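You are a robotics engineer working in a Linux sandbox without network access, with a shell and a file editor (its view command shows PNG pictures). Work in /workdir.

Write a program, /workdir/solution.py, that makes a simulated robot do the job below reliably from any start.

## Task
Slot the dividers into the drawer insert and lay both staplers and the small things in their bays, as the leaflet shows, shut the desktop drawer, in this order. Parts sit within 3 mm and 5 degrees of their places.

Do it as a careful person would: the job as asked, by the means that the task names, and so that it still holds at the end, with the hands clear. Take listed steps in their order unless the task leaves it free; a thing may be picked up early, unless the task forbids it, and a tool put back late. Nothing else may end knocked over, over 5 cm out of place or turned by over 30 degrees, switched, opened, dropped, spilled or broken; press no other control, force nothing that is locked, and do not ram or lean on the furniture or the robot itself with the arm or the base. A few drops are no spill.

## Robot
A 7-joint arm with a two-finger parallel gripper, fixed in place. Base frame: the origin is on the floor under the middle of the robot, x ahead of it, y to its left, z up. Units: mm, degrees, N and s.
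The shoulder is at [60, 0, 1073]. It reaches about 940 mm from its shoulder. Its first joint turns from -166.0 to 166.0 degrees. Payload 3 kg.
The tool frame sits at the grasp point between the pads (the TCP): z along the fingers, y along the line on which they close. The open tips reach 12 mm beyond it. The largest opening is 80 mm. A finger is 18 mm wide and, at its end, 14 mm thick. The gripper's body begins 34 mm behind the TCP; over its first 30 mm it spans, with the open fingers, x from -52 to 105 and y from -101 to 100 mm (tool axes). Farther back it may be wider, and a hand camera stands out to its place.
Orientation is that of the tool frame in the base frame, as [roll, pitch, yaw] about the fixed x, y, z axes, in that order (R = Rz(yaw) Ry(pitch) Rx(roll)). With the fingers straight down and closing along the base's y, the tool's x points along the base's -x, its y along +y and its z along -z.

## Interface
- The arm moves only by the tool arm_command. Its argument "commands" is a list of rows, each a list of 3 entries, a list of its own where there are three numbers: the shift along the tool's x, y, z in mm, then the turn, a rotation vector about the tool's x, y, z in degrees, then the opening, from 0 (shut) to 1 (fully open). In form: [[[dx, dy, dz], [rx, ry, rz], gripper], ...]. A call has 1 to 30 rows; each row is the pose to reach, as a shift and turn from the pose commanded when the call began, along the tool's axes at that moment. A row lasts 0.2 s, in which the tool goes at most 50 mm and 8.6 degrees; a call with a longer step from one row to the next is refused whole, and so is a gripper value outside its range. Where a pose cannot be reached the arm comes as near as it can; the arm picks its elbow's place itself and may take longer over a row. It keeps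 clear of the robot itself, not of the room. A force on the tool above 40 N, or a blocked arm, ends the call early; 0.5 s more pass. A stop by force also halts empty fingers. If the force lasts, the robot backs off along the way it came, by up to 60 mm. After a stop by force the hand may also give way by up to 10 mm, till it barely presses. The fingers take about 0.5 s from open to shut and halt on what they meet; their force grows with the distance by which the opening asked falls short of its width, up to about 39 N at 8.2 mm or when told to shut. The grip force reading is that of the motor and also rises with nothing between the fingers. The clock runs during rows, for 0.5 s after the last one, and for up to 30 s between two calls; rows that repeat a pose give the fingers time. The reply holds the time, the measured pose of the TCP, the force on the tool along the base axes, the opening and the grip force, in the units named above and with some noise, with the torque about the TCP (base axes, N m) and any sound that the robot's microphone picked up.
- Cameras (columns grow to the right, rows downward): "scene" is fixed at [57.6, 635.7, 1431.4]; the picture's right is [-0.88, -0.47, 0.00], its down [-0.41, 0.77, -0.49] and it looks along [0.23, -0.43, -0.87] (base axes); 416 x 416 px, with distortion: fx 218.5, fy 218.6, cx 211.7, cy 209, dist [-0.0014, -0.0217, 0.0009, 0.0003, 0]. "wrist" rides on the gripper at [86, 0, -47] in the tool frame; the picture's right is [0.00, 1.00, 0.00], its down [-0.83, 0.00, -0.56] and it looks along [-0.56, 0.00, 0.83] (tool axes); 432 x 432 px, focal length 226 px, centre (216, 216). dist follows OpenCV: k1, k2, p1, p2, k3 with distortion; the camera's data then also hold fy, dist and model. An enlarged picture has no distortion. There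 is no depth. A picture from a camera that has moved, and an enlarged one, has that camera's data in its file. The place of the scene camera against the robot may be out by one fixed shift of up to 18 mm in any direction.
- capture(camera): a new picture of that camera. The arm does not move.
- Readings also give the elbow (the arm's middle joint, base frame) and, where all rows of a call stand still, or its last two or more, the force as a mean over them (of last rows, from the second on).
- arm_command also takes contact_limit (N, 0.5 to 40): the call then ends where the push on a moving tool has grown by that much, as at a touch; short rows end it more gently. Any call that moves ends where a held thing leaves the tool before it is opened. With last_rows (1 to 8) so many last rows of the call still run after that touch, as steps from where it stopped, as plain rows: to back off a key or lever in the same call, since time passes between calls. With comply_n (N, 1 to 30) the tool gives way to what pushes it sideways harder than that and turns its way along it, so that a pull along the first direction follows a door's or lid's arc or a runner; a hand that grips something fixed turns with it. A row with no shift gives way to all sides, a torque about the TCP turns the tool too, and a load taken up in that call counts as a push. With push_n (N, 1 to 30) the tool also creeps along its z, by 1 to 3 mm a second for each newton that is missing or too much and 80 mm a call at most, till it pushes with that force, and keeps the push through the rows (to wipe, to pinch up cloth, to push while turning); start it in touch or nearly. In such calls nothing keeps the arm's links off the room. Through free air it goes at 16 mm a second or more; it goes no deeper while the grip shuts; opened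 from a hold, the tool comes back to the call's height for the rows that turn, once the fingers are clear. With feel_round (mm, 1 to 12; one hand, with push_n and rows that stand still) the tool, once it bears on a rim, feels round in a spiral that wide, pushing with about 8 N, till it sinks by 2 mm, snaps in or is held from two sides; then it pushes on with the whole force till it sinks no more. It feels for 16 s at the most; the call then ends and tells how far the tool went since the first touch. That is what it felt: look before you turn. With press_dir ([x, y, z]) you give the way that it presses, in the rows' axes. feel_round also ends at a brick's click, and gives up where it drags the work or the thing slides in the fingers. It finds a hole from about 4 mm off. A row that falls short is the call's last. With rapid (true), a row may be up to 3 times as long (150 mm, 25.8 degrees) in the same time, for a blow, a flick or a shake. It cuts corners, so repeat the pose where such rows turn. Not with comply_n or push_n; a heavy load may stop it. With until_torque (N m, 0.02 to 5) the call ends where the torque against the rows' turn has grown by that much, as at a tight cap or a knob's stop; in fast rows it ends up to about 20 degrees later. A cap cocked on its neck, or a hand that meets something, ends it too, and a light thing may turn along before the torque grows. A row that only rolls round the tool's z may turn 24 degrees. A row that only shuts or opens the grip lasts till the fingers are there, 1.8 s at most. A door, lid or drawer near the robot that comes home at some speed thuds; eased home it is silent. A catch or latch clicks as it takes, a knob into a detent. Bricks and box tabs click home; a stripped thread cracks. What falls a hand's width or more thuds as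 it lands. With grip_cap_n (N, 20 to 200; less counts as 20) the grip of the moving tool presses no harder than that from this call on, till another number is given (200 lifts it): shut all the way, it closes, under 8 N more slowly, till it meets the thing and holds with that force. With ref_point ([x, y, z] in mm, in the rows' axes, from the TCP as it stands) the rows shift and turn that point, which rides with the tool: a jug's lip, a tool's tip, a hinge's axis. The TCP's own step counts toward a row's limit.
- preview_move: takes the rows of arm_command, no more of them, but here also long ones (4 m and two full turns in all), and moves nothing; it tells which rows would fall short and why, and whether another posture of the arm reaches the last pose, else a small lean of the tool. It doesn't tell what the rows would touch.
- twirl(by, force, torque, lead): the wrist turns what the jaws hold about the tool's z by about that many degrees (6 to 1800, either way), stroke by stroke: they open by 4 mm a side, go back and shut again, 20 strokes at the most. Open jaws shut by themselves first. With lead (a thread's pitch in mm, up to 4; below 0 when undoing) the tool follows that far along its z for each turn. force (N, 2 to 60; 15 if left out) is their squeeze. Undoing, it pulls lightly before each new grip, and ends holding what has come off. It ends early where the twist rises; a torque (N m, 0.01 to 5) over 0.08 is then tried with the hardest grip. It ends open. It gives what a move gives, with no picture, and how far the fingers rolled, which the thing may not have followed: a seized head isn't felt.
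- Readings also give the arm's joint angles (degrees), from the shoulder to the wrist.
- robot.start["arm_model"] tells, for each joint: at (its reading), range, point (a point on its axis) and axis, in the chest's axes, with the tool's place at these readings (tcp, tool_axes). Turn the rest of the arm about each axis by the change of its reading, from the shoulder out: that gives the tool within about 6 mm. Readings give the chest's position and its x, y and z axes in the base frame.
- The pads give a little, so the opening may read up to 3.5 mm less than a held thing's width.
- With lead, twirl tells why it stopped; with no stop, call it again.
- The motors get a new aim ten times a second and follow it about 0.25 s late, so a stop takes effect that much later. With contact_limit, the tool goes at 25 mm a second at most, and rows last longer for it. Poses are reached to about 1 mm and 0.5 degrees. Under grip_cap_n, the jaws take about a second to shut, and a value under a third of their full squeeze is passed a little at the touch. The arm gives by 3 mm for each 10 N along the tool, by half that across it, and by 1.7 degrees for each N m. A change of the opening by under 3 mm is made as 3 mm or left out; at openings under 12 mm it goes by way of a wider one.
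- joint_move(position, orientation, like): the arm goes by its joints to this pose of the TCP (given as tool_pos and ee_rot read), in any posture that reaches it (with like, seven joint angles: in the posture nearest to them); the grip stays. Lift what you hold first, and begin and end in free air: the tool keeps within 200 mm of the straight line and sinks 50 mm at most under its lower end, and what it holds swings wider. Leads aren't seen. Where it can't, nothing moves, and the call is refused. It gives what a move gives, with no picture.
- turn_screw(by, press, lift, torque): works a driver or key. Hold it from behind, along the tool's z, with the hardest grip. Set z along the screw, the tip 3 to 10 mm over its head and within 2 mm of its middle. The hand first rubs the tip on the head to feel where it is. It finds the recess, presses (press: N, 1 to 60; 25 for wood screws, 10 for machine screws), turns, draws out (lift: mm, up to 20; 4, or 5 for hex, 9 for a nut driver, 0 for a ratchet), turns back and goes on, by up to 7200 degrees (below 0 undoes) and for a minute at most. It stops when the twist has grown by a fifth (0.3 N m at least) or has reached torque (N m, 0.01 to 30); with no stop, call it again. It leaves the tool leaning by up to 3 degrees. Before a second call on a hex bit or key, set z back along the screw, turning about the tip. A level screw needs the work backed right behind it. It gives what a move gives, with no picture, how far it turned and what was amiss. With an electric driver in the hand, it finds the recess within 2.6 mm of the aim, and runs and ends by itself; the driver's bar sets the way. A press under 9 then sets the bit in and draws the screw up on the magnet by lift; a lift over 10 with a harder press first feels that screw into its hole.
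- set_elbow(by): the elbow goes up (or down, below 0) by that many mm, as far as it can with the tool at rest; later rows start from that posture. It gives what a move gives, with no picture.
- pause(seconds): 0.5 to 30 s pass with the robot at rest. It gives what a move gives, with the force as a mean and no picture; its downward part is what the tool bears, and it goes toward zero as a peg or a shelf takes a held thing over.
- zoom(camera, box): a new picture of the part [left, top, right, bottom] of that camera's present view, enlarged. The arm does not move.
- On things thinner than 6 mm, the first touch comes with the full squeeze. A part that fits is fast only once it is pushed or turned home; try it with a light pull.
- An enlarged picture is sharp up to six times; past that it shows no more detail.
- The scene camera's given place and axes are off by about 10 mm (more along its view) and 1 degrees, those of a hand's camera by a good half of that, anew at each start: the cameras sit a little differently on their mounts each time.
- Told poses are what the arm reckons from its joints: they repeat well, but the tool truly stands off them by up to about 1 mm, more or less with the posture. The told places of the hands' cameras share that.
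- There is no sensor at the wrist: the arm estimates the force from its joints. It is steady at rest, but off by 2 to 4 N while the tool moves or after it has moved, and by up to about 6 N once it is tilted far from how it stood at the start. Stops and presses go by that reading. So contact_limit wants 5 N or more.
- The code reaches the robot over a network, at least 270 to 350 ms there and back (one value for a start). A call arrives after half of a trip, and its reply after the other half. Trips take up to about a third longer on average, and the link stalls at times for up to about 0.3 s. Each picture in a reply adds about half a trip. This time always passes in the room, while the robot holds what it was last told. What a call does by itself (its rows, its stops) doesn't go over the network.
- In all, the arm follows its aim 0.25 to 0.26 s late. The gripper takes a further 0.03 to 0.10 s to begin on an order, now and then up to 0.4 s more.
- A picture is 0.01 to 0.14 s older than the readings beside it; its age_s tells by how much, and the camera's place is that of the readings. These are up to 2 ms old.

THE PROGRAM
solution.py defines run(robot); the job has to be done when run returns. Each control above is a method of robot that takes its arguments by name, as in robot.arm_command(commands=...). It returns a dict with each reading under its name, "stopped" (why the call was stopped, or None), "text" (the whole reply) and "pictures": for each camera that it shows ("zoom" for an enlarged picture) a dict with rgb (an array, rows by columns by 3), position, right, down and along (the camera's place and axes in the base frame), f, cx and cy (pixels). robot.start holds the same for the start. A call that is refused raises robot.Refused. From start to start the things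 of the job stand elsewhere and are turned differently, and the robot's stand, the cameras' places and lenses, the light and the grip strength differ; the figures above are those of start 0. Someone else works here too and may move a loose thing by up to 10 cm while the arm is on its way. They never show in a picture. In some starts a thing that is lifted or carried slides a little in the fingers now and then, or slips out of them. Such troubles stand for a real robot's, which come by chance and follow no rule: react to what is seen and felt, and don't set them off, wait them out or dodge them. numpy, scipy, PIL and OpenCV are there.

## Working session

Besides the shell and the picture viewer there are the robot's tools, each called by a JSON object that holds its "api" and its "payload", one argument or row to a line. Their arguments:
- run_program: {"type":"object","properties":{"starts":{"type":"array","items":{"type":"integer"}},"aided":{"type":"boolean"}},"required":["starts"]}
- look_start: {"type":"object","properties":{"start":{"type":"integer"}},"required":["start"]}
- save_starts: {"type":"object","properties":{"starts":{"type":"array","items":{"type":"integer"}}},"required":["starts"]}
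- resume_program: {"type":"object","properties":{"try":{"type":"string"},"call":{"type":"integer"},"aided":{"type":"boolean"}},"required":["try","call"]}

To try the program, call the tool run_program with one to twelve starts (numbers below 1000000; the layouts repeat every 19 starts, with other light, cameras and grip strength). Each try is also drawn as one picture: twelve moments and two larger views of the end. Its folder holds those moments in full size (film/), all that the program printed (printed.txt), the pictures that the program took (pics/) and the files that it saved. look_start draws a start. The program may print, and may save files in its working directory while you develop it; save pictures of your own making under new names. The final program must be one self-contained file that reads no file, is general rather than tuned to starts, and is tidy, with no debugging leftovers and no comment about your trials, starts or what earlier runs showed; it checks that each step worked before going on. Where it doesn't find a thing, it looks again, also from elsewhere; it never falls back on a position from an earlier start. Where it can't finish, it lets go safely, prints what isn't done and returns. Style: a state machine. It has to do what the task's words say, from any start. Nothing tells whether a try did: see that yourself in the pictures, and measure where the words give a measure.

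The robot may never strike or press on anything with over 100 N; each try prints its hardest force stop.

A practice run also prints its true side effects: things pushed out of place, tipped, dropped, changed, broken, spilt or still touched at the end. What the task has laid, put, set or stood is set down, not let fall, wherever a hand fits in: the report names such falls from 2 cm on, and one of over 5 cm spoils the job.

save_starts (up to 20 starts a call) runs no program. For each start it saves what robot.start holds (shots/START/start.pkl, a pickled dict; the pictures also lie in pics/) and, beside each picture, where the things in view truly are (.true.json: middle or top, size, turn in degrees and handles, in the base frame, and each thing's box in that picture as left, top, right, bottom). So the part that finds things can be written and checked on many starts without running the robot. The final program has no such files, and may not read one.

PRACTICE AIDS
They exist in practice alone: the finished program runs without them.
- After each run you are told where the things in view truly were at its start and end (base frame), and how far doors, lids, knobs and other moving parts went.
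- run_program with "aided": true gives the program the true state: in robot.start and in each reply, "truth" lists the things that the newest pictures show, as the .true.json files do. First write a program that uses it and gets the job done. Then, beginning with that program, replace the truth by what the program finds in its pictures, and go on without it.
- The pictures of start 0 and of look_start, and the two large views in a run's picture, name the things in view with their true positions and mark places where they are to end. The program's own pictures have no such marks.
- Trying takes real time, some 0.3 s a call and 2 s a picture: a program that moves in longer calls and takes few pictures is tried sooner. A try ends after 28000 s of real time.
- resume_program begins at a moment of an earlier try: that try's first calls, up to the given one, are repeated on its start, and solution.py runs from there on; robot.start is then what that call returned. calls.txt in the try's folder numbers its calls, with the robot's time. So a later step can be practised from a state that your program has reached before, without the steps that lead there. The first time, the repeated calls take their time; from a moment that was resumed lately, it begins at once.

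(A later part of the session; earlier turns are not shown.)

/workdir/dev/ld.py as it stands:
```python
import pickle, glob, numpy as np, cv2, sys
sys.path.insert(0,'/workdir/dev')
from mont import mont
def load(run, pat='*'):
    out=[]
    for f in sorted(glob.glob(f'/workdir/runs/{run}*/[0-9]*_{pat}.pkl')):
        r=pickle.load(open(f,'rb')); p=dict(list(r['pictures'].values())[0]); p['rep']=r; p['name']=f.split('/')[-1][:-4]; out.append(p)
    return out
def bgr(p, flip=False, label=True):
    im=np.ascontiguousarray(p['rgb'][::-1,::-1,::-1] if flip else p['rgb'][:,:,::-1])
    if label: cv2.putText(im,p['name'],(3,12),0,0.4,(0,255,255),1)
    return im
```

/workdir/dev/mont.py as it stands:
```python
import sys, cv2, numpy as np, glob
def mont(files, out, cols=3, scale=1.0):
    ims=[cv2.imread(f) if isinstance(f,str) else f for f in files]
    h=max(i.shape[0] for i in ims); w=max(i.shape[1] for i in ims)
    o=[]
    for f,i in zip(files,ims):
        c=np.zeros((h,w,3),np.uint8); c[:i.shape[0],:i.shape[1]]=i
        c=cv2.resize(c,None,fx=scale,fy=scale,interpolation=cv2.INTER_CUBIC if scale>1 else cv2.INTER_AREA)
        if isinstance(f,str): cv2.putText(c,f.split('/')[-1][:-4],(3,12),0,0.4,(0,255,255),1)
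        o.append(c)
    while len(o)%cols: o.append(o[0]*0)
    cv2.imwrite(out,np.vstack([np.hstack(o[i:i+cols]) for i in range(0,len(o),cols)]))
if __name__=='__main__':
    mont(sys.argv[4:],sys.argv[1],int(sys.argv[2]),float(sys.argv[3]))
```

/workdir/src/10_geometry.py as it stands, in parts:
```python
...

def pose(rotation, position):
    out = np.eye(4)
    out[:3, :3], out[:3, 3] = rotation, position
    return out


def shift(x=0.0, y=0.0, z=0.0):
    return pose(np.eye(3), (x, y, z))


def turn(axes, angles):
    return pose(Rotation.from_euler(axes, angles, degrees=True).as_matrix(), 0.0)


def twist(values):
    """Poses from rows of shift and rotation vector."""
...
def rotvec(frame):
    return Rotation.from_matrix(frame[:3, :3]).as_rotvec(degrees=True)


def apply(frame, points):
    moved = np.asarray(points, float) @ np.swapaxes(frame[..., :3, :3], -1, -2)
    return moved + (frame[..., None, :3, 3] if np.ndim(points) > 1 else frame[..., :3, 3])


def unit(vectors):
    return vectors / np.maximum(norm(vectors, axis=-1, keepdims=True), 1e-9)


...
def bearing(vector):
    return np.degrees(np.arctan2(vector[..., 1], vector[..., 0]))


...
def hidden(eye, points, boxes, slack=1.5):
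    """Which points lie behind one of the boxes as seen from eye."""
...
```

View /workdir/tmp/m.png

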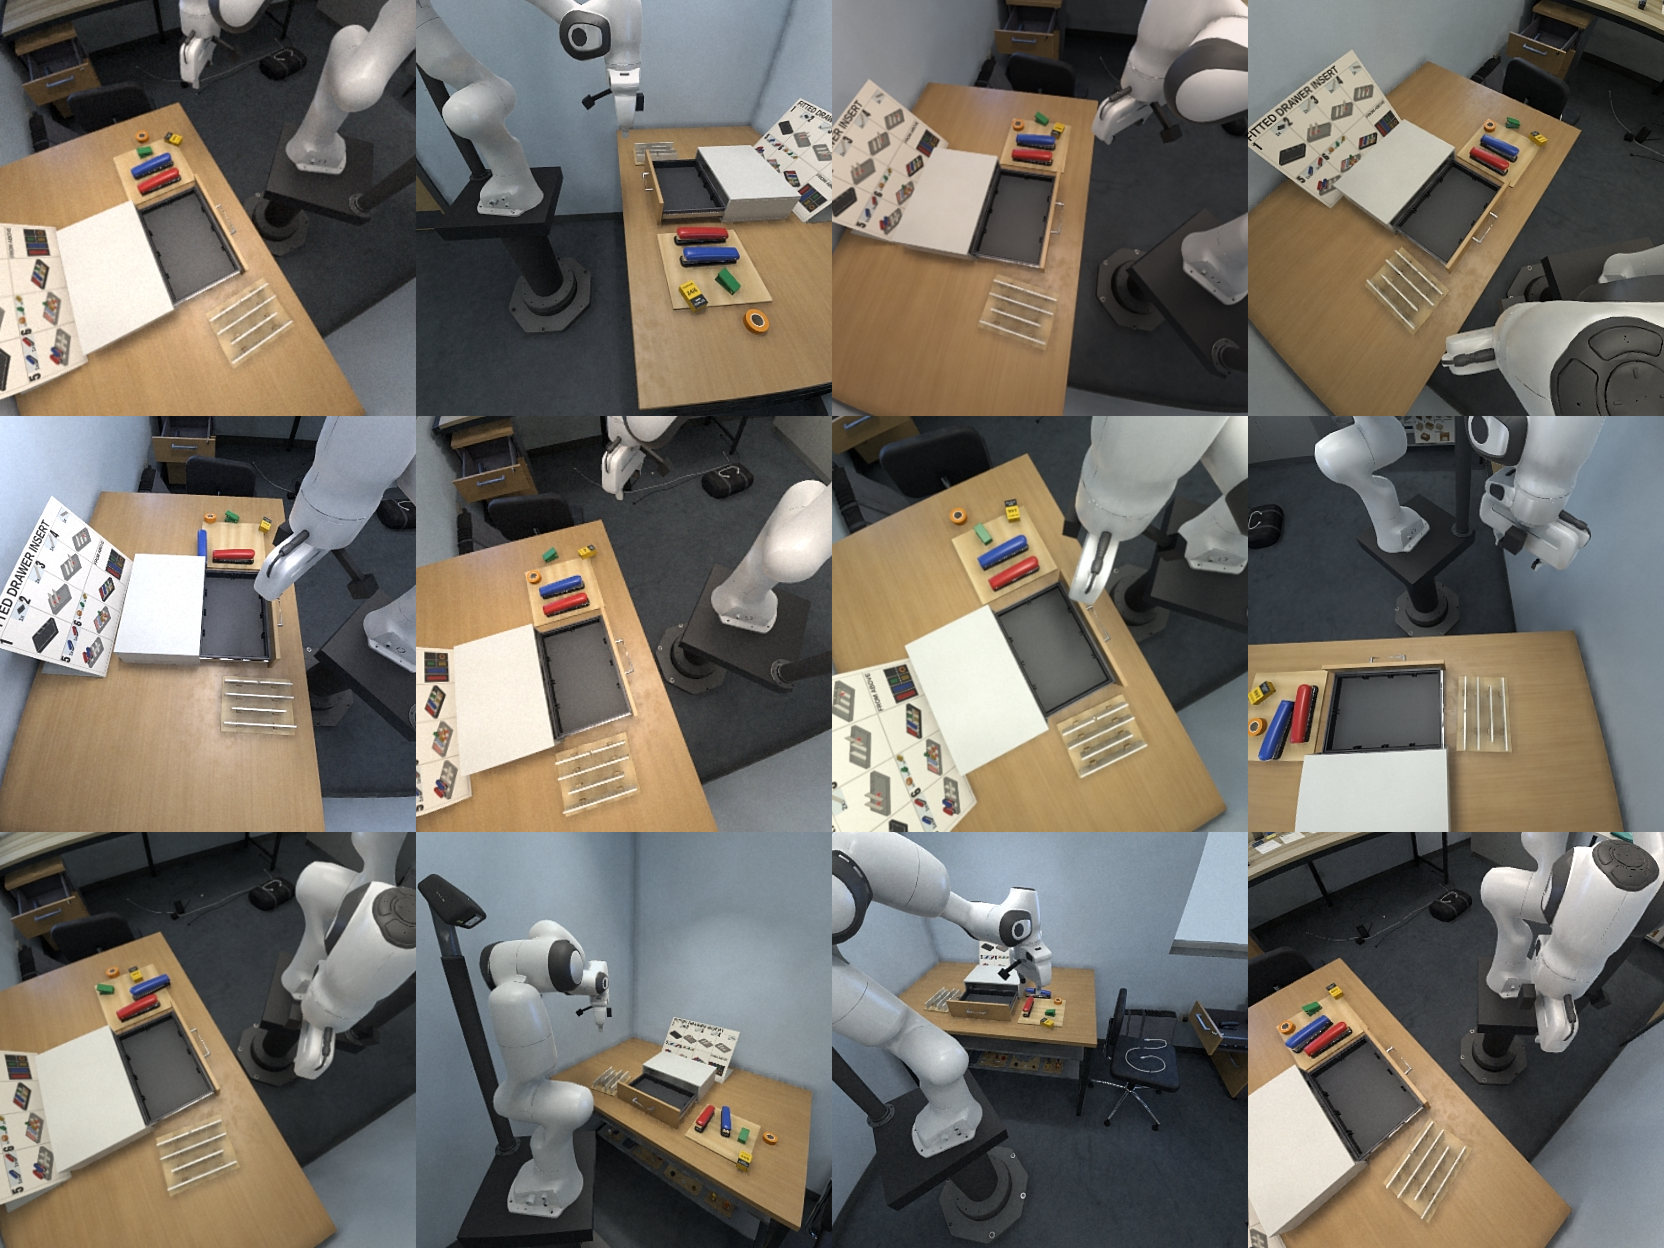

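```bash
cd /workdir; cat > src/20_model.py <<'E'
# ---------------------------------------------------------------------------------------
# The shapes of the hand, the furniture and the parts. Furniture frames have their origin on
# the floor, x to the right and y to the back.
# ---------------------------------------------------------------------------------------

TIP = 12.0
DESK_TOP, BASE_TOP, POST_TOP, FLOOR, RIM, UNIT_TOP = 740.0, 748.0, 760.0, 763.0, 793.0, 844.0
INNER_X, INNER_Y = 143.0, 93.0
SLOTS = (-72.0, -2.0, 70.0)


def hand_boxes(opening):
    """Both pads, the rest of the fingers, then body, wrist and camera, in the tool frame."""
    layers = ((9.0, 15.2, -6.5, TIP), (10.0, 17.5, -11.0, -6.5),
              (10.5, 21.0, -17.0, -11.0), (10.5, 26.5, -34.0, -17.0))
    fingers = [box(-wide, wide, side * opening / 2, side * (opening / 2 + thick), z0, z1)
               for wide, thick, z0, z1 in layers for side in (-1, 1)]
    return np.array(fingers + [
        box(-23, 23, -101, 101, -42, -34), box(-31, 31, -103, 103, -105, -42),
        box(-52, -28, -16, 16, -95, -34), box(-50, 50, -50, 50, -260, -105),
        box(70, 106, -24, 24, -80, -37)])


def walls(x, y, thick, z0, z1):
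    return [b for s in (-1, 1) for b in (
        box(s * x, s * (x + thick), -y - thick, y + thick, z0, z1),
        box(-x, x, s * y, s * (y + thick), z0, z1))]


def loop(x0, x1, y0, y1, z):
    """Directed edges round a level rectangle that is lighter than what surrounds it."""
    corners = np.array([(x0, y0, z), (x1, y0, z), (x1, y1, z), (x0, y1, z)], float)
    return np.stack([corners, np.roll(corners, -1, 0)], axis=1)


UNIT_BOXES = np.array([box(-165, 165, 96, 320, DESK_TOP, UNIT_TOP)])
DRAWER_BOXES = np.array(walls(148, 98, 5, DESK_TOP, 796) + [
    box(-162, 162, -121, -105, DESK_TOP, 841), box(-56, 56, -146, -121, 796, 808)])
INSERT_BOXES = np.array(
    walls(INNER_X, INNER_Y, 3, FLOOR, RIM) + [box(-146, 146, -96, 96, DESK_TOP, FLOOR)]
    + [box(x - 5.6, x + 5.6, s * 86, s * INNER_Y, FLOOR, RIM) for x in SLOTS for s in (-1, 1)]
    + [box(136, INNER_X, -5.6, 5.6, FLOOR, RIM)])


E
cat > src/30_vision.py <<'E'
# ---------------------------------------------------------------------------------------
# Seeing
# ---------------------------------------------------------------------------------------

def ramp(values, low, high):
    return np.clip((values - low) / (high - low), 0.0, 1.0)


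def sample(image, pixels):
    """Bilinear values at an array of pixel positions; 0 outside the image."""
    x, y = pixels[..., 0], pixels[..., 1]
    rows, columns = image.shape[:2]
    inside = (x >= 0) & (y >= 0) & (x < columns - 1) & (y < rows - 1)
    x, y = np.where(inside, x, 0.0), np.where(inside, y, 0.0)
    i, j = y.astype(int), x.astype(int)
    a, b = y - i, x - j
    return inside * ((image[i, j] * (1 - b) + image[i, j + 1] * b) * (1 - a)
                     + (image[i + 1, j] * (1 - b) + image[i + 1, j + 1] * b) * a)


@dataclass
class Lens:
    """What is learnt about a camera: its offset from the told pose, and its colour cast."""
    mount: np.ndarray = field(default_factory=lambda: np.eye(4))
    gains: np.ndarray = field(default_factory=lambda: np.ones(3))


class View:
    """A picture with its camera, and the hand as far as it stands in the way."""

    def __init__(self, picture, lens, hand=NO_BOXES):
        axes = np.array([picture["right"], picture["down"], picture["along"]], float).T
        self.told = pose(Rotation.from_matrix(axes).as_matrix(), picture["position"])
        self.lens, self.hand, self.focal = lens, hand, float(picture["f"])
        self.centre = np.array([picture["cx"], picture["cy"]], float) - 0.5
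        rgb = np.asarray(picture["rgb"], np.float32)
        if picture.get("dist") is not None:
            matrix = np.array([[self.focal, 0, self.centre[0]], [0, self.focal, self.centre[1]], UP])
            rgb = cv2.undistort(rgb, matrix, np.array(picture["dist"], float))
        self.rgb = cv2.GaussianBlur(rgb, (0, 0), 0.8)
        self.maps = {}

    @property
    def camera(self):
        return self.told @ self.lens.mount

    def pixels(self, local):
        return local[..., :2] / np.maximum(local[..., 2:], 5.0) * self.focal + self.centre

    def project(self, points):
        return self.pixels(apply(inv(self.camera), points))

    def shows(self, points, screens=NO_BOXES, border=4):
        pixels = self.project(points)
        inside = ((pixels > border) & (pixels < np.array(self.rgb.shape[1::-1]) - 1 - border)).all(-1)
        return inside & ~hidden(self.camera[:3, 3], points, np.concatenate([self.hand, screens]))

    def map(self, kind):
        if kind not in self.maps:
            self.maps[kind] = colour_map(self.rgb * self.lens.gains.astype(np.float32), kind)
        return self.maps[kind]


def colour_map(rgb, kind):
    """How much each pixel looks like the given kind of surface, from 0 to about 1."""
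    red, green, blue = np.moveaxis(rgb, -1, 0)
    light = rgb.mean(-1)
    if kind == "light":
        return light / 60.0
    wood = ramp((red - blue) / (red + blue + 20), 0.10, 0.18)
    level = np.average(light, weights=wood + 1e-6)
    if kind == "wood":
        return wood
    if kind == "dark":
        return (1 - wood) * ramp(light, 0.95 * level, 0.7 * level) * (light > 1)
    if kind == "white":
        return (1 - wood) * ramp(light, 1.0 * level, 1.25 * level)


def edge_samples(view, frame, edges, screens, spacing=4.0):
    """Visible points along directed edges, and the image normals towards the darker side."""
    to_camera = inv(view.camera) @ frame
    ends = view.pixels(apply(to_camera, edges))
    counts = np.clip(norm(ends[:, 1] - ends[:, 0], axis=1) / spacing, 1, 120).astype(int)
    which = np.repeat(np.arange(len(edges)), counts)
    share = np.concatenate([(np.arange(n) + 0.5) / n for n in counts])[:, None]
    along = (edges[:, 1] - edges[:, 0])[which]
    points = edges[which, 0] + share * along
    ahead = unit(view.pixels(apply(to_camera, points + unit(along)))
                 - view.pixels(apply(to_camera, points)))
    seen = view.shows(apply(frame, points), screens)
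    return points[seen], (ahead[:, ::-1] * (-1, 1))[seen]


def nearest_steps(image, pixels, normals, reach):
    """Offset (pixels) and strength of the best fall of the image along each normal."""
    span = int(min(reach.max(), 40)) + 2
    offsets = np.arange(-span - 1, span + 2)
    spots = pixels[:, None] + offsets[:, None] * normals[:, None]
    profile = sample(image, np.clip(spots, 0, np.array(image.shape[::-1]) - 1.01))
    fall, offsets = (profile[:, :-2] - profile[:, 2:]) / 2, offsets[1:-1]
    peak = (fall[:, 1:-1] >= fall[:, :-2]) & (fall[:, 1:-1] > fall[:, 2:])
    closeness = np.maximum(1 - (offsets[1:-1] / (reach[:, None] + 1)) ** 2, 0)
    merit = peak * fall[:, 1:-1] * closeness
    rows, best = np.arange(len(fall)), merit.argmax(1) + 1
    before, top, after = fall[rows, best - 1], fall[rows, best], fall[rows, best + 1]
    fraction = np.clip(0.5 * (after - before) / np.maximum(2 * top - before - after, 1e-6), -1, 1)
    return offsets[best] + fraction, np.where(merit.max(1) > 0, top, 0.0)


@dataclass
class Fit:
    pose: np.ndarray
    support: float = 0.0
    count: int = 0


def fit_edges(views, kind, outline, frame, slack, reaches, screens=NO_BOXES, mount_slack=None):
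    """Move frame until its outline lies on the edges in the views.

    outline(view, frame) gives directed edges. slack says how far each of the frame's six
    freedoms may be off; with mount_slack the camera's mount is adjusted as well.
    """
    lens = views[0].lens
    first_frame, first_mount = frame, lens.mount
    scale = np.r_[slack, np.zeros(6) if mount_slack is None else mount_slack]
    basis = np.diag(scale)[scale > 0]
    values = np.zeros(len(basis))

    def unpack(trial):
        change = trial @ basis
        return first_frame @ twist(change[:6]), first_mount @ twist(change[6:])

    def misses(trial, matches):
        body, mount = unpack(trial)
        return np.concatenate([
            ((view.pixels(apply(inv(view.told @ mount) @ body, points)) - found) * normals).sum(1)
            for view, points, found, normals in matches])

    for reach in reaches:
        matches, strengths, sizes = [], [], []
        for view in views:
            points, normals = edge_samples(view, frame, outline(view, frame), screens)
            if len(points):
                local = apply(inv(view.camera) @ frame, points)
                pixels, size = view.pixels(local), local[:, 2] / view.focal
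                offset, strength = nearest_steps(
                    view.map(kind), pixels, normals, np.maximum(reach / size, 2.0))
                matches.append((view, points, pixels + offset[:, None] * normals, normals))
                strengths.append(strength)
                sizes.append(size)
        if not matches:
            return Fit(first_frame)
        trust, size = ramp(np.concatenate(strengths), 0.015, 0.05), np.concatenate(sizes)
        for spread in (reach, reach / 2, reach / 4, reach / 4):
            miss = misses(values, matches) * size
            slope = np.array([misses(values + step, matches) * size - miss
                              for step in 1e-3 * np.eye(len(values))]).T / 1e-3
            weighted = slope.T * trust / (1 + (miss / spread) ** 2) ** 2
            values -= np.linalg.solve(weighted @ slope + np.eye(len(values)), weighted @ miss + values)
        frame, lens.mount = unpack(values)
    close = abs(misses(values, matches)) * size < np.maximum(1.0, size)
    return Fit(frame, float(np.mean(close & (trust > 0.3))), len(close))


def climb(score, start, spread, rounds=10, crowd=200):
    """The pose near start with the best score, by random search that narrows round by round."""
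    chance = np.random.default_rng(0)
    mean, cover = np.zeros(6), np.diag(np.square(spread, dtype=float))
    best, best_score = mean, -np.inf
    for _ in range(rounds):
        trials = np.vstack([best, mean, chance.multivariate_normal(mean, cover, crowd)])
        scores = score(start @ twist(trials))
        elite = trials[np.argsort(-scores)[:crowd // 8]]
        best, best_score = elite[0], scores.max()
        cover = 0.15 * cover + 0.85 * (elite - mean).T @ (elite - mean) / len(elite)
        mean = elite.mean(0)
    return start @ twist(best), float(best_score)


def lattice(xs, ys, z):
    return np.array([(x, y, z) for x in xs for y in ys], float)


DRAWER_PATTERN = (
    ("dark", lattice((-145, -120, 0, 120, 145), (-75, -50, 0, 70, 93), RIM)),
    ("white", lattice((-158, -130, 0, 130, 158), (103, 130, 210, 300), UNIT_TOP)),
    ("wood", np.vstack([lattice((-150, -75, 0, 75, 150), (-113,), 841),
                        lattice((-185, 185), (-90, -30, 30), RIM),
                        lattice((-215, 215), (150, 250), UNIT_TOP)])))


def spot_drawer(view):
    """Rough pose of the open drawer, a dark tray before a white unit on wood, and its score."""
    def score(frames):
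        to_camera = inv(view.camera) @ frames
        return np.prod([sample(view.map(kind), view.pixels(apply(to_camera, points))).mean(-1)
                        for kind, points in DRAWER_PATTERN], axis=0)

    places = [(x, y) for x in range(-300, 901, 25) for y in range(-900, 901, 25)
              if 300 < math.hypot(x, y) < 950]
    frames = [twist([(x, y, 0, 0, 0, yaw) for x, y in places]) for yaw in range(0, 360, 10)]
    tops = np.array([group[score(group).argmax()] for group in frames])
    return max((climb(score, top, (15, 15, 0, 0, 0, 5)) for top in tops[np.argsort(-score(tops))[:3]]),
               key=lambda found: found[1])


def insert_outline(view, frame):
    """The floor and the rim of the insert, both lighter than the walls between them."""
    floor = loop(-INNER_X, INNER_X, -INNER_Y, INNER_Y, FLOOR)
    rim = loop(-INNER_X, INNER_X, -INNER_Y, INNER_Y, RIM)[:, ::-1]
    eye = apply(inv(frame), view.camera[:3, 3])
    inward = np.cross(UP, unit(floor[:, 1] - floor[:, 0]))
    facing = ((eye - floor[:, 0]) * inward).sum(1) > 0.12 * (eye[2] - FLOOR)
    return np.concatenate([floor[facing], rim[facing]])


def unit_outline(view, frame):
    return loop(-165, 165, 96, 320, UNIT_TOP)[[0, 1, 3]]


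def drawer_outline(view, frame):
    sides = loop(-152, 152, -102, 102, 796)[[1, 3], ::-1]
    return np.concatenate([sides, unit_outline(view, frame), insert_outline(view, frame)])


E
cat > dev/t.py <<'E'
import sys, glob, pickle, time; sys.path.insert(0,'/workdir/dev')
from ld import *
for _f in sorted(glob.glob('/workdir/src/[1-9]*.py')): exec(compile(open(_f).read(), _f, 'exec'))
np.set_printoptions(suppress=True, linewidth=200, precision=2)
RUNS=['010_start20']+[f'011_start{n}' for n in (0,2,4,6,7,8,14,15,16,18)]
def truth(rep):
    t = rep['truth']; t = t if isinstance(t, list) else t['things']
    T = {}
    for x in t:
        n = x['name']; T[n+'2' if n in T else n] = x
    return T
def tool_of(p):
    l=p['rep']['last']; return shift(*l['tool_pos'])@turn('xyz',l['ee_rot'])
def V(p,lens):
    l=p['rep']['last']; hb=hand_boxes(l['width'])[:-1].copy()
    for i in range(3): hb[:,i,i]+=2
    v=View(p,lens,tool_of(p)@hb); v.p=p; v.tool=tool_of(p); return v
def xyy(T): return np.r_[T[:3,3], bearing(T[:3,0])]
def draw(v, sets, im=None, g=1.0):
    im=np.ascontiguousarray((255*(v.p['rgb'][:,:,::-1]/255)**g).astype(np.uint8)) if im is None else im
    for E,c in sets:
        for e in E:
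            P=e[0]+np.linspace(0,1,12)[:,None]*(e[1]-e[0]); L=apply(inv(v.camera),P); q=v.pixels(L[L[:,2]>6])
            if len(q)>1: cv2.polylines(im,[np.round(np.clip(q,-9e3,9e3)*16).astype(np.int32)],False,c,1,cv2.LINE_AA,4)
    return np.ascontiguousarray(im[::-1,::-1])
BE=np.array([(a,b) for a in CUBE for b in CUBE if abs(a-b).sum()==2 and (b-a).sum()>0])
def wires(boxes): return np.concatenate([apply(b,BE) for b in boxes])
E
cat > /tmp/a.py <<'E'
exec(open('/workdir/dev/t.py').read())
import json
for n in range(19):
    s=pickle.load(open(f'shots/{n}/start.pkl','rb')); t0=time.time()
    T,sc=spot_drawer(View(s['pictures']['scene'],Lens()))
    d=[x for x in json.load(open(glob.glob(f'shots/{n}/pics/*scene.true.json')[0]))['things'] if x['name']=='desktop drawer'][0]
    c=np.array(d['centre'])-51.3*np.array(d['axis']); print(n,round(sc,2),T[:2,3]-c[:2],xyy(T)[3].round(1),round(time.time()-t0,1))
C={}
for r in RUNS:
    lens=Lens(); v=V(load(r,'survey')[0],lens); T,sc=spot_drawer(v); T0=T
    views=[V(p,lens) for p in load(r,'cal')+load(r,'ins')]
    f=fit_edges([v]+views,'light',drawer_outline,T,(15,15,0,0,0,4),(20,14,9,5),DRAWER_BOXES[4:],(6,6,6,.5,.5,.5))
    m0=lens.mount
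    scr=np.concatenate([DRAWER_BOXES[4:],UNIT_BOXES,INSERT_BOXES[5:]])
    f1=fit_edges(views,'light',insert_outline,f.pose,(15,15,0,0,0,4),(4,3,2,1.5),f.pose@scr,(6,6,6,1,1,1)); m1=lens.mount
    zs=[V(p,lens) for p in load(r,'calz')+load(r,'insz')]
    f2=fit_edges(views+zs,'light',insert_outline,f1.pose,(15,15,0,0,0,4),(2,1.5,1.5),f.pose@scr,(6,6,6,1,1,1)); m2=lens.mount
    f3=fit_edges(views+zs,'light',insert_outline,f1.pose,(15,15,5,0,0,4),(2,1.5,1.5),f.pose@scr,(6,6,6,1,1,1)); m3=lens.mount
    tr=truth(views[-1].p['rep'])['drawer insert']
    print(r,round(sc,2),xyy(T0),tr['centre'],tr['yaw'])
    for ff,m in((f,m0),(f1,m1),(f2,m2),(f3,m3)): print('   ',xyy(ff.pose),round(ff.support,2),ff.count,m[:3,3],rotvec(m))
    C[r]=(m2,f2.pose)
pickle.dump(C,open('tmp/cal.pkl','wb'))
E
python3 /tmp/a.py
```

```text
0 0.99 [6.98 0.8 ] -45.9 0.5
1 0.88 [ 6.89 -8.86] -44.2 0.5
2 0.79 [-5.55 25.95] -88.8 0.5
3 0.99 [-8.87 -9.54] -45.4 0.5
4 1.0 [-8.04 11.59] -43.0 0.5
5 1.0 [ 4.49 -2.48] -44.8 0.5
6 0.6 [ -3.8  -22.91] -41.6 0.5
7 0.52 [14.98 -9.16] -45.4 0.5
8 0.67 [7.48 9.58] -44.7 0.6
9 0.96 [ 1.8  -6.67] -44.5 0.6
10 0.98 [-7.4  22.04] -45.4 0.5
11 0.61 [  4.68 -19.93] -44.7 0.6
12 0.97 [ 10.02 -20.59] -44.1 0.6
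13 0.68 [12.5  15.55] -46.5 0.5
14 0.97 [-0.2  12.89] -44.3 0.5
15 0.37 [-34.06 -39.78] -42.9 0.5
16 0.93 [-18.66  -5.99] -45.1 0.6
17 0.79 [  9.72 -13.2 ] -45.5 0.6
18 1.0 [1.36 6.75] -45.6 0.5
010_start20 0.93 [358.04 476.46   0.   -47.59] [358.0, 486.0, 776.0] -45.0
    [358.16 481.57   0.   -46.47] 0.52 2755 [9.53 3.29 6.9 ] [-0.29 -0.63  0.81]
    [357.79 481.78   0.   -44.84] 0.61 1612 [5.   3.45 7.34] [-0.09  0.47 -0.39]
    [357.92 481.82   0.   -44.57] 0.6 4858 [4.23 3.09 7.43] [-0.18  0.66 -0.63]
    [357.87 481.69  -1.91 -44.58] 0.58 4746 [4.29 2.47 9.07] [-0.16  0.65 -0.61]
011_start0 1.0 [391.47 511.44   0.   -45.1 ] [394.0, 521.0, 776.0] -45.0
    [394.7  522.27   0.   -45.01] 0.74 2946 [3.84 5.88 9.64] [-0.62 -0.05  0.05]
    [394.68 522.34   0.   -45.12] 0.98 1823 [3.92 5.45 9.47] [-0.75 -0.07  0.15]
    [394.71 522.36   0.   -45.21] 0.98 5271 [4.05 6.01 9.79] [-0.59 -0.11  0.23]
    [394.77 522.41   1.97 -45.21] 0.98 5272 [4.07 6.76 8.01] [-0.6  -0.12  0.23]
011_start2 0.93 [637.88 -14.17  -0.   -89.51] [647.0, -10.0, 776.0] -90.0
    [643.98 -13.02  -0.   -90.49] 0.56 2765 [7.72 3.53 8.12] [-0.24 -0.21  0.11]
    [643.91 -12.61  -0.   -89.44] 0.61 1635 [5.33 3.68 8.53] [-0.07  0.4  -0.69]
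    [644.02 -12.69  -0.   -89.63] 0.6 4987 [5.68 3.36 8.55] [-0.17  0.32 -0.54]
    [644.13 -12.69   1.15 -89.64] 0.6 4985 [5.82 3.84 7.49] [-0.18  0.29 -0.55]
011_start4 0.88 [392.25 517.85   0.   -45.  ] [394.0, 521.0, 776.0] -45.0
    [391.76 518.64   0.   -48.52] 0.37 2761 [ 0.89 -2.79  8.43] [-0.6  -0.84  2.7 ]
    [391.79 519.4    0.   -50.67] 0.47 1546 [6.88 2.27 8.47] [ 0.31 -2.28  4.63]
    [391.79 519.35   0.   -50.73] 0.53 4773 [7.34 2.28 8.76] [ 0.35 -2.38  4.7 ]
    [391.87 519.37 -15.22 -50.56] 0.58 4686 [ 6.28 -4.91 22.45] [ 0.27 -2.15  4.58]
011_start6 0.63 [539.58 435.45   0.   -44.35] [535.0, 450.0, 776.0] -45.0
    [535.44 445.69   0.   -45.77] 0.46 2425 [11.88  2.72 -5.72] [-0.03 -0.32  0.96]
    [534.74 446.46   0.   -45.1 ] 0.58 1510 [ 8.99  3.64 -5.87] [0.21 0.4  0.59]
    [534.94 446.58   0.   -45.  ] 0.58 4788 [ 8.29  3.68 -5.81] [0.2  0.55 0.54]
    [534.92 446.57  -0.22 -44.99] 0.58 4788 [ 8.26  3.58 -5.61] [0.19 0.56 0.52]
011_start7 0.95 [424.49 333.13   0.   -43.51] [429.0, 344.0, 776.0] -45.0
    [428.36 339.15   0.   -46.37] 0.47 2787 [6.77 0.57 6.33] [-0.75 -1.09  0.93]
    [428.25 339.21   0.   -44.71] 0.6 1616 [0.9  1.82 6.78] [-0.34  0.26 -0.22]
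    [428.41 339.26   0.   -44.12] 0.57 4814 [-0.41  2.08  6.87] [-0.3   0.6  -0.73]
    [428.38 339.21  -0.92 -44.09] 0.57 4820 [-0.39  1.68  7.67] [-0.3   0.6  -0.76]
011_start8 0.84 [497.54 483.68   0.   -44.46] [500.0, 486.0, 776.0] -45.0
    [499.46 485.55   0.   -44.96] 0.81 2683 [-0.35  3.26  5.42] [-0.16 -0.25 -0.23]
    [499.46 485.58   0.   -44.85] 0.89 1608 [-0.45  2.95  5.2 ] [-0.25 -0.22 -0.34]
    [499.42 485.57   0.   -44.7 ] 0.98 4999 [-0.85  3.6   5.89] [-0.02 -0.12 -0.46]
    [499.4  485.54  -0.83 -44.7 ] 0.98 5000 [-0.87  3.29  6.64] [-0.02 -0.12 -0.46]
011_start14 0.83 [461.1  522.28   0.   -45.08] [464.0, 521.0, 776.0] -45.0
    [460.67 521.26   0.   -44.34] 0.51 2708 [-2.58 -3.49  8.89] [-0.49  0.38 -0.75]
    [460.67 520.44   0.   -44.75] 0.57 1637 [-1.94 -3.93 10.09] [-0.28  0.2  -0.35]
    [460.66 520.48   0.   -44.82] 0.59 4952 [-0.76 -4.15 10.18] [-0.34 -0.03 -0.39]
    [460.6  520.42  -1.06 -44.8 ] 0.58 4950 [-0.63 -4.55 11.12] [-0.33 -0.05 -0.43]
011_start15 1.0 [429.94 549.1    0.   -45.09] [429.0, 556.0, 776.0] -45.0
    [429.34 551.94   0.   -45.56] 0.57 2768 [ 5.32 -2.53  9.93] [-0.48 -0.51  0.52]
    [428.99 552.34   0.   -44.84] 0.63 1642 [ 3.66 -2.42 10.35] [-0.32 -0.1  -0.01]
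    [429.11 552.45   0.   -44.51] 0.59 4977 [ 2.52 -2.18 10.45] [-0.26  0.16 -0.23]
    [429.1  552.44  -0.27 -44.51] 0.59 4977 [ 2.5  -2.3  10.69] [-0.26  0.17 -0.23]
011_start16 0.91 [433.85 406.73   0.   -44.05] [429.0, 415.0, 776.0] -45.0
    [429.11 410.3    0.   -45.55] 0.49 2716 [3.07 5.12 3.85] [-0.42  0.25 -0.23]
    [428.95 410.55   0.   -44.16] 0.58 1602 [-1.5   5.38  4.46] [-0.25  1.32 -1.13]
    [429.07 410.64   0.   -43.78] 0.59 4899 [-2.71  5.59  4.6 ] [-0.22  1.59 -1.4 ]
    [429.1  410.67   0.24 -43.75] 0.59 4904 [-2.62  5.67  4.36] [-0.22  1.59 -1.44]
011_start18 0.9 [424.82 414.21   0.   -45.34] [429.0, 415.0, 776.0] -45.0
    [427.2  413.26   0.   -49.76] 0.41 2701 [4.11 1.25 2.22] [-0.81 -1.51  4.1 ]
    [427.42 413.67   0.   -51.28] 0.51 1536 [10.35  4.48  2.89] [-0.33 -2.96  5.23]
    [427.36 413.57   0.   -51.65] 0.55 4831 [11.18  4.52  3.03] [-0.31 -3.19  5.55]
    [427.4  413.57 -11.87 -51.41] 0.6 4715 [ 9.83 -1.03 13.69] [-0.35 -2.88  5.36]
```

```bash
cd /workdir; python3 - <<'E'
s=open('src/30_vision.py').read()
s=s.replace('''def fit_edges(views, kind, outline, frame''','''def fit_edges(views, outline, frame''')
s=s.replace('''    outline(view, frame) gives directed edges. slack says how far each of the frame's six
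    freedoms may be off; with mount_slack the camera's mount is adjusted as well.''','''    outline(view, frame) gives directed edges by kind of colour map. slack says how far each of
    the frame's six freedoms may be off; with mount_slack the camera's mount is adjusted as well.''')
s=s.replace('''        for view in views:
            points, normals = edge_samples(view, frame, outline(view, frame), screens)
''','''        for view, kind, edges in [(v, *item) for v in views for item in outline(v, frame).items()]:
            points, normals = edge_samples(view, frame, edges, screens)
''')
s=s.replace("    return np.concatenate([floor[facing], rim[facing]])","    return {\"light\": np.concatenate([floor[facing], rim[facing]])}")
s=s.replace("    return loop(-165, 165, 96, 320, UNIT_TOP)[[0, 1, 3]]","    return {\"white\": loop(-165, 165, 96, 320, UNIT_TOP)[[0, 1, 3]]}")
s=s.replace('''    sides = loop(-152, 152, -102, 102, 796)[[1, 3], ::-1]
    return np.concatenate([sides, unit_outline(view, frame), insert_outline(view, frame)])''','''    return {"wood": loop(-153, 153, -105, 96, 796)[[0, 1, 3], ::-1], **unit_outline(view, frame)}''')
open('src/30_vision.py','w').write(s)
E
cat > /tmp/a.py <<'E'
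exec(open('/workdir/dev/t.py').read())
C={}; ims=[]
for r in RUNS:
    lens=Lens(); v=V(load(r,'survey')[0],lens); T,sc=spot_drawer(v); T0=T
    views=[V(p,lens) for p in load(r,'cal')+load(r,'ins')]
    f=fit_edges([v]+views,drawer_outline,T,(15,15,0,0,0,4),(25,14,9,5),T@DRAWER_BOXES[4:],(6,6,6,.05,.05,.05))
    m0=lens.mount
    scr=np.concatenate([DRAWER_BOXES[4:],UNIT_BOXES,INSERT_BOXES[5:]])
    f1=fit_edges([v]+views,insert_outline,f.pose,(15,15,0,0,0,4),(4,3,2,1.5),f.pose@scr,(6,6,6,1,1,1)); m1=lens.mount
    zs=[V(p,lens) for p in load(r,'calz')+load(r,'insz')+load(r,'leaf')+load(r,'rack')]
    f2=fit_edges([v]+views+zs,insert_outline,f1.pose,(15,15,0,0,0,4),(2,1.5,1.5),f.pose@scr,(6,6,6,1,1,1)); m2=lens.mount
    tr=truth(views[-1].p['rep'])['drawer insert']
    print(r,round(sc,2),xyy(T0),tr['centre'],tr['yaw'])
    for ff,m in((f,m0),(f1,m1),(f2,m2)): print('   ',xyy(ff.pose),round(ff.support,2),ff.count,m[:3,3],rotvec(m))
    C[r]=(m2,f2.pose)
    if r=='011_start0':
        for w in [v]+views+zs[-3:]: ims.append(draw(w,[(wires(f2.pose@np.concatenate([DRAWER_BOXES,UNIT_BOXES])),(0,255,0))],g=.7))
mont(ims,'tmp/m.png',4,1.1)
pickle.dump(C,open('tmp/cal.pkl','wb'))
E
python3 /tmp/a.py
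```

```text
010_start20 0.93 [358.04 476.46   0.   -47.59] [358.0, 486.0, 776.0] -45.0
    [357.46 485.05   0.   -45.38] 0.88 1147 [6.71 5.22 1.3 ] [ 0.02  0.11 -0.04]
    [358.22 485.96   0.   -45.2 ] 0.98 1702 [6.48 3.73 0.95] [-0.36  0.16 -0.19]
    [358.25 485.97   0.   -45.04] 0.97 5201 [5.56 4.38 1.45] [-0.17  0.35 -0.27]
011_start0 1.0 [391.47 511.44   0.   -45.1 ] [394.0, 521.0, 776.0] -45.0
    [394.21 521.71   0.   -44.97] 0.89 1177 [3.29 7.62 8.76] [-0.24  0.08  0.01]
    [394.69 522.34   0.   -45.01] 0.99 1941 [3.62 5.95 9.58] [-0.63  0.    0.06]
    [394.71 522.36   0.   -45.17] 0.97 5496 [4.04 6.05 9.79] [-0.58 -0.1   0.18]
011_start2 0.93 [637.88 -14.17  -0.   -89.51] [647.0, -10.0, 776.0] -90.0
    [645.81  -9.95  -0.   -90.31] 0.91 1147 [6.94 5.35 2.75] [ 0.07 -0.02 -0.05]
    [647.12  -9.88  -0.   -89.98] 0.96 1710 [7.1  4.11 2.27] [-0.3  -0.02 -0.34]
    [647.14  -9.9   -0.   -90.01] 0.96 5507 [7.03 4.62 2.71] [-0.13 -0.01 -0.31]
011_start4 0.88 [392.25 517.85   0.   -45.  ] [394.0, 521.0, 776.0] -45.0
    [392.84 520.13   0.   -45.44] 0.86 1156 [-2.6  -0.23  2.14] [ 0.23 -0.1  -0.07]
    [393.69 520.85   0.   -45.25] 0.96 1687 [-2.82  0.34  1.87] [ 0.31 -0.04 -0.23]
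    [393.69 520.87   0.   -45.1 ] 0.96 5206 [-2.83  0.3   2.26] [ 0.35 -0.02 -0.39]
011_start6 0.63 [539.58 435.45   0.   -44.35] [535.0, 450.0, 776.0] -45.0
    [534.36 449.91   0.   -44.82] 0.84 1048 [ 10.21   4.63 -12.06] [0.13 0.26 0.07]
    [535.18 450.52   0.   -45.05] 0.96 1535 [  8.6    4.93 -12.32] [0.21 0.45 0.57]
    [535.14 450.55   0.   -45.14] 0.96 4907 [  8.45   4.85 -11.78] [0.25 0.48 0.66]
011_start7 0.95 [424.49 333.13   0.   -43.51] [429.0, 344.0, 776.0] -45.0
    [427.89 342.44   0.   -45.19] 0.84 1204 [2.11 4.13 1.12] [-0.05 -0.   -0.02]
    [428.64 343.37   0.   -45.08] 0.92 1713 [2.6  1.66 0.23] [-0.72 -0.12 -0.04]
    [428.64 343.36   0.   -44.86] 0.94 5248 [2.24 2.24 0.76] [-0.53 -0.02 -0.26]
011_start8 0.84 [497.54 483.68   0.   -44.46] [500.0, 486.0, 776.0] -45.0
    [499.07 485.02   0.   -45.16] 0.86 1155 [-0.62  3.86  4.27] [-0.03 -0.21 -0.09]
    [499.47 485.58   0.   -44.82] 0.89 1718 [-0.78  3.37  5.25] [-0.16 -0.15 -0.34]
    [499.42 485.57   0.   -44.67] 0.96 5225 [-0.82  3.61  5.87] [-0.02 -0.12 -0.5 ]
011_start14 0.83 [461.1  522.28   0.   -45.08] [464.0, 521.0, 776.0] -45.0
    [464.37 520.26   0.   -45.21] 0.85 1167 [-0.95 -1.95  3.17] [-0.19 -0.04 -0.07]
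    [464.77 520.8    0.   -44.7 ] 0.96 1669 [-0.57 -2.85  3.74] [-0.34 -0.09 -0.54]
    [464.76 520.8    0.   -44.67] 0.95 5178 [-0.61 -2.91  4.2 ] [-0.29 -0.07 -0.6 ]
011_start15 1.0 [429.94 549.1    0.   -45.09] [429.0, 556.0, 776.0] -45.0
    [428.53 555.64   0.   -44.86] 0.88 1171 [ 3.43 -0.45  4.38] [-0.09 -0.08 -0.01]
    [429.36 556.45   0.   -45.08] 0.99 1694 [ 4.65 -1.52  4.19] [-0.38 -0.33  0.11]
    [429.37 556.51   0.   -45.11] 0.97 5215 [ 4.69 -1.71  4.34] [-0.4  -0.33  0.13]
011_start16 0.91 [433.85 406.73   0.   -44.05] [429.0, 415.0, 776.0] -45.0
    [428.64 413.93   0.   -45.88] 0.84 1034 [ 3.43  7.14 -2.95] [-0.22  0.16 -0.03]
    [429.29 414.66   0.   -45.01] 0.92 1681 [ 1.43  5.89 -2.2 ] [-0.49  0.62 -0.59]
    [429.28 414.64   0.   -44.9 ] 0.95 5229 [ 1.03  6.39 -1.57] [-0.3   0.72 -0.68]
011_start18 0.9 [424.82 414.21   0.   -45.34] [429.0, 415.0, 776.0] -45.0
    [428.83 414.79   0.   -45.33] 0.92 1109 [-1.83  3.2  -5.18] [-0.21 -0.12 -0.11]
    [429.04 415.03   0.   -45.12] 0.98 1656 [-1.93  1.96 -3.82] [-0.41 -0.08 -0.24]
    [429.05 415.04   0.   -45.13] 0.97 5195 [-1.72  2.42 -3.55] [-0.27 -0.13 -0.25]
```

View /workdir/tmp/m.png

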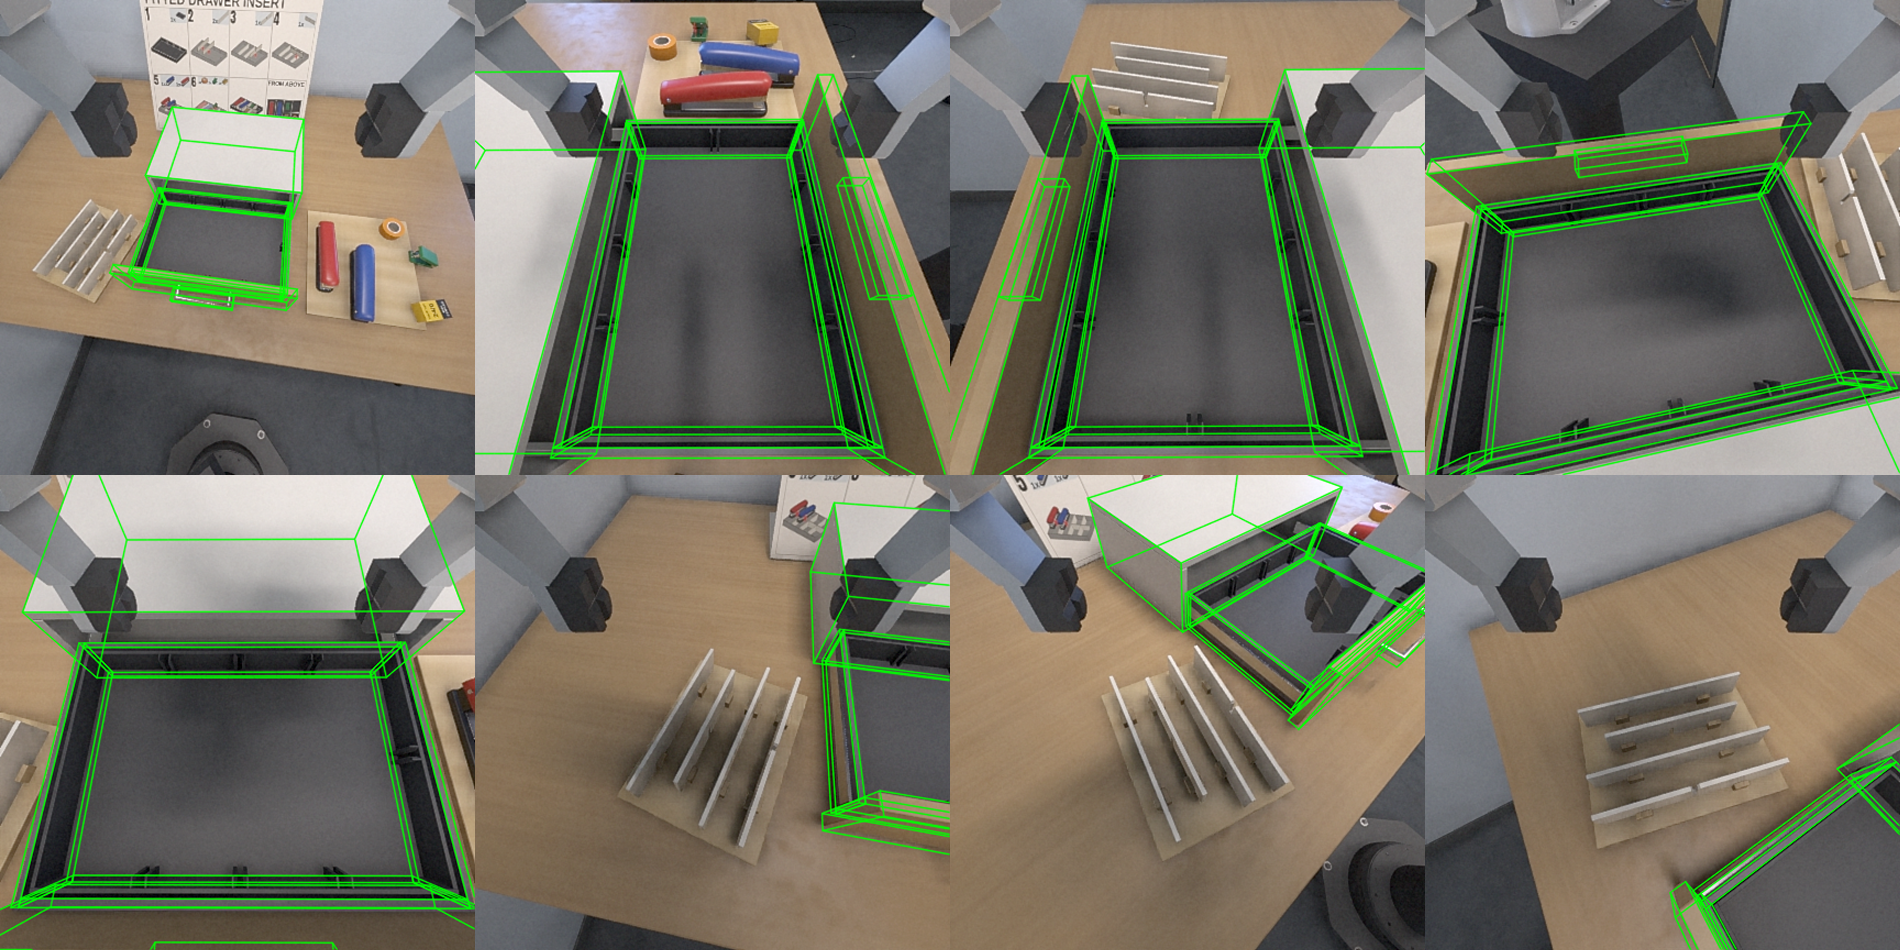

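```bash
cd /workdir; cat >> dev/t.py <<'E'
try: CAL=pickle.load(open('/workdir/tmp/cal.pkl','rb'))
except Exception: CAL={}
def ortho(v,T,x0,x1,y0,y1,s=0.25,g=1.0,grid=10):
    xs=np.arange(x0,x1,s); ys=np.arange(y1,y0,-s)
    X=np.stack(list(np.meshgrid(xs,ys))+[np.zeros((len(ys),len(xs)))],-1)
    uv=v.project(apply(T,X.reshape(-1,3))).astype(np.float32).reshape(len(ys),len(xs),2)
    im=cv2.remap(np.ascontiguousarray(v.p['rgb'][:,:,::-1]),uv[...,0],uv[...,1],cv2.INTER_CUBIC)
    im=(255*(im/255)**g).astype(np.uint8)
    if grid:
        for x in np.arange(math.ceil(x0/grid)*grid,x1,grid):
            for y in np.arange(math.ceil(y0/grid)*grid,y1,grid):
                cv2.circle(im,(int(round((x-x0)/s)),int(round((y1-y)/s))),1,(0,0,255) if x==0 or y==0 else (0,255,0),-1)
    return im
E
cat > /tmp/a.py <<'E'
exec(open('/workdir/dev/t.py').read())
scr=np.concatenate([DRAWER_BOXES[4:],UNIT_BOXES,INSERT_BOXES[5:]])
def fing(v):
    # tip edge and outer edge of the pad's camera-side face
    out=[]
    side=1 if v.shows(apply(v.tool,[[12,47,5]])*1.0,border=0)[0] or 0<v.project(apply(v.tool,[9,47,5.]))[0]<432 else -1
    L=v.map('light')
    t=np.arange(-3,3,0.05)
    pr=np.mean([sample(L,v.project(apply(v.tool,np.c_[t*0+8.75,t*0+side*y,12+t]))) for y in (44,46,48,50,52)],0)
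    a=t[np.argmax(np.gradient(pr))]
    pr=np.mean([sample(L,v.project(apply(v.tool,np.c_[t*0+8.75,side*(49+t),t*0+z]))) for z in (2,4,6,8)],0)
    b=t[np.argmax(abs(np.gradient(pr)))]
    return side*(49+b),12+a
ims=[]
for r in RUNS:
    m,T=CAL[r]; o=[]
    for names in (('cal','ins','survey'),('calz','insz'),('cal','ins','survey','calz','insz')):
        lens=Lens(m.copy())
        vs=[V(p,lens) for n in names for p in load(r,n)]
        f=fit_edges(vs,insert_outline,T,(15,15,0,0,0,4),(2,1.5,1.5),T@scr,(6,6,6,1,1,1))
        F=np.array([fing(V(p,lens)) for p in load(r,'fingz')])
        o.append(np.r_[F[:,0].mean(),abs(F[:,0]).mean(),F[:,1].mean(),xyy(f.pose)[3]])
    print(r,*o)
    if len(ims)<4: v=V(load(r,'fingz')[1],lens); ims.append(ortho(v,v.tool@shift(8.75)@pose(np.array([[0,1,0],[0,0,-1],[-1,0,0]]).T,0),30,65,-20,20,0.1,0.6,5))
mont(ims,'tmp/m.png',4,1)
E
python3 /tmp/a.py
```

```text
010_start20 [  0.55  49.6    9.6  -45.13] [  0.12  49.27   9.62 -44.96] [  0.2   49.2    9.47 -45.02]
011_start0 [ -0.03  49.12   9.47 -45.2 ] [ -0.12  49.02   9.57 -45.31] [ -0.18  49.02   9.52 -45.24]
011_start2 [  0.5   49.6    9.85 -89.98] [  0.4   49.3    9.87 -90.  ] [  0.45  49.25   9.77 -89.99]
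011_start4 [ -0.02  49.47   9.45 -45.25] [ -0.02  49.47   9.97 -44.96] [  0.2   49.4    9.8  -45.14]
011_start6 [  0.25  49.5    9.   -45.05] [  0.1   49.45   9.47 -45.22] [  0.07  49.42   9.35 -45.17]
011_start7 [  0.3   49.85   9.   -45.11] [  0.2   49.4   10.2  -44.98] [  0.35  49.4   11.05 -45.06]
011_start8 [ -0.15  49.9    9.82 -44.82] [ -0.12  49.57  10.1  -44.74] [ -0.12  49.47   9.9  -44.72]
011_start14 [ -0.62  49.47   9.3  -44.66] [ -0.22  49.42   9.8  -45.09] [ -0.22  49.37   9.65 -45.02]
011_start15 [ -0.12  49.22   9.42 -45.09] [ -0.1   49.35   9.82 -45.11] [ -0.1   49.3    9.67 -45.1 ]
011_start16 [  0.45  49.7    9.85 -44.98] [  0.27  49.37  10.05 -44.85] [  0.35  49.35   9.9  -44.92]
011_start18 [ -0.27  49.62   9.4  -45.11] [  0.07  49.42   9.37 -45.27] [ -0.12  49.42   9.32 -45.16]
```

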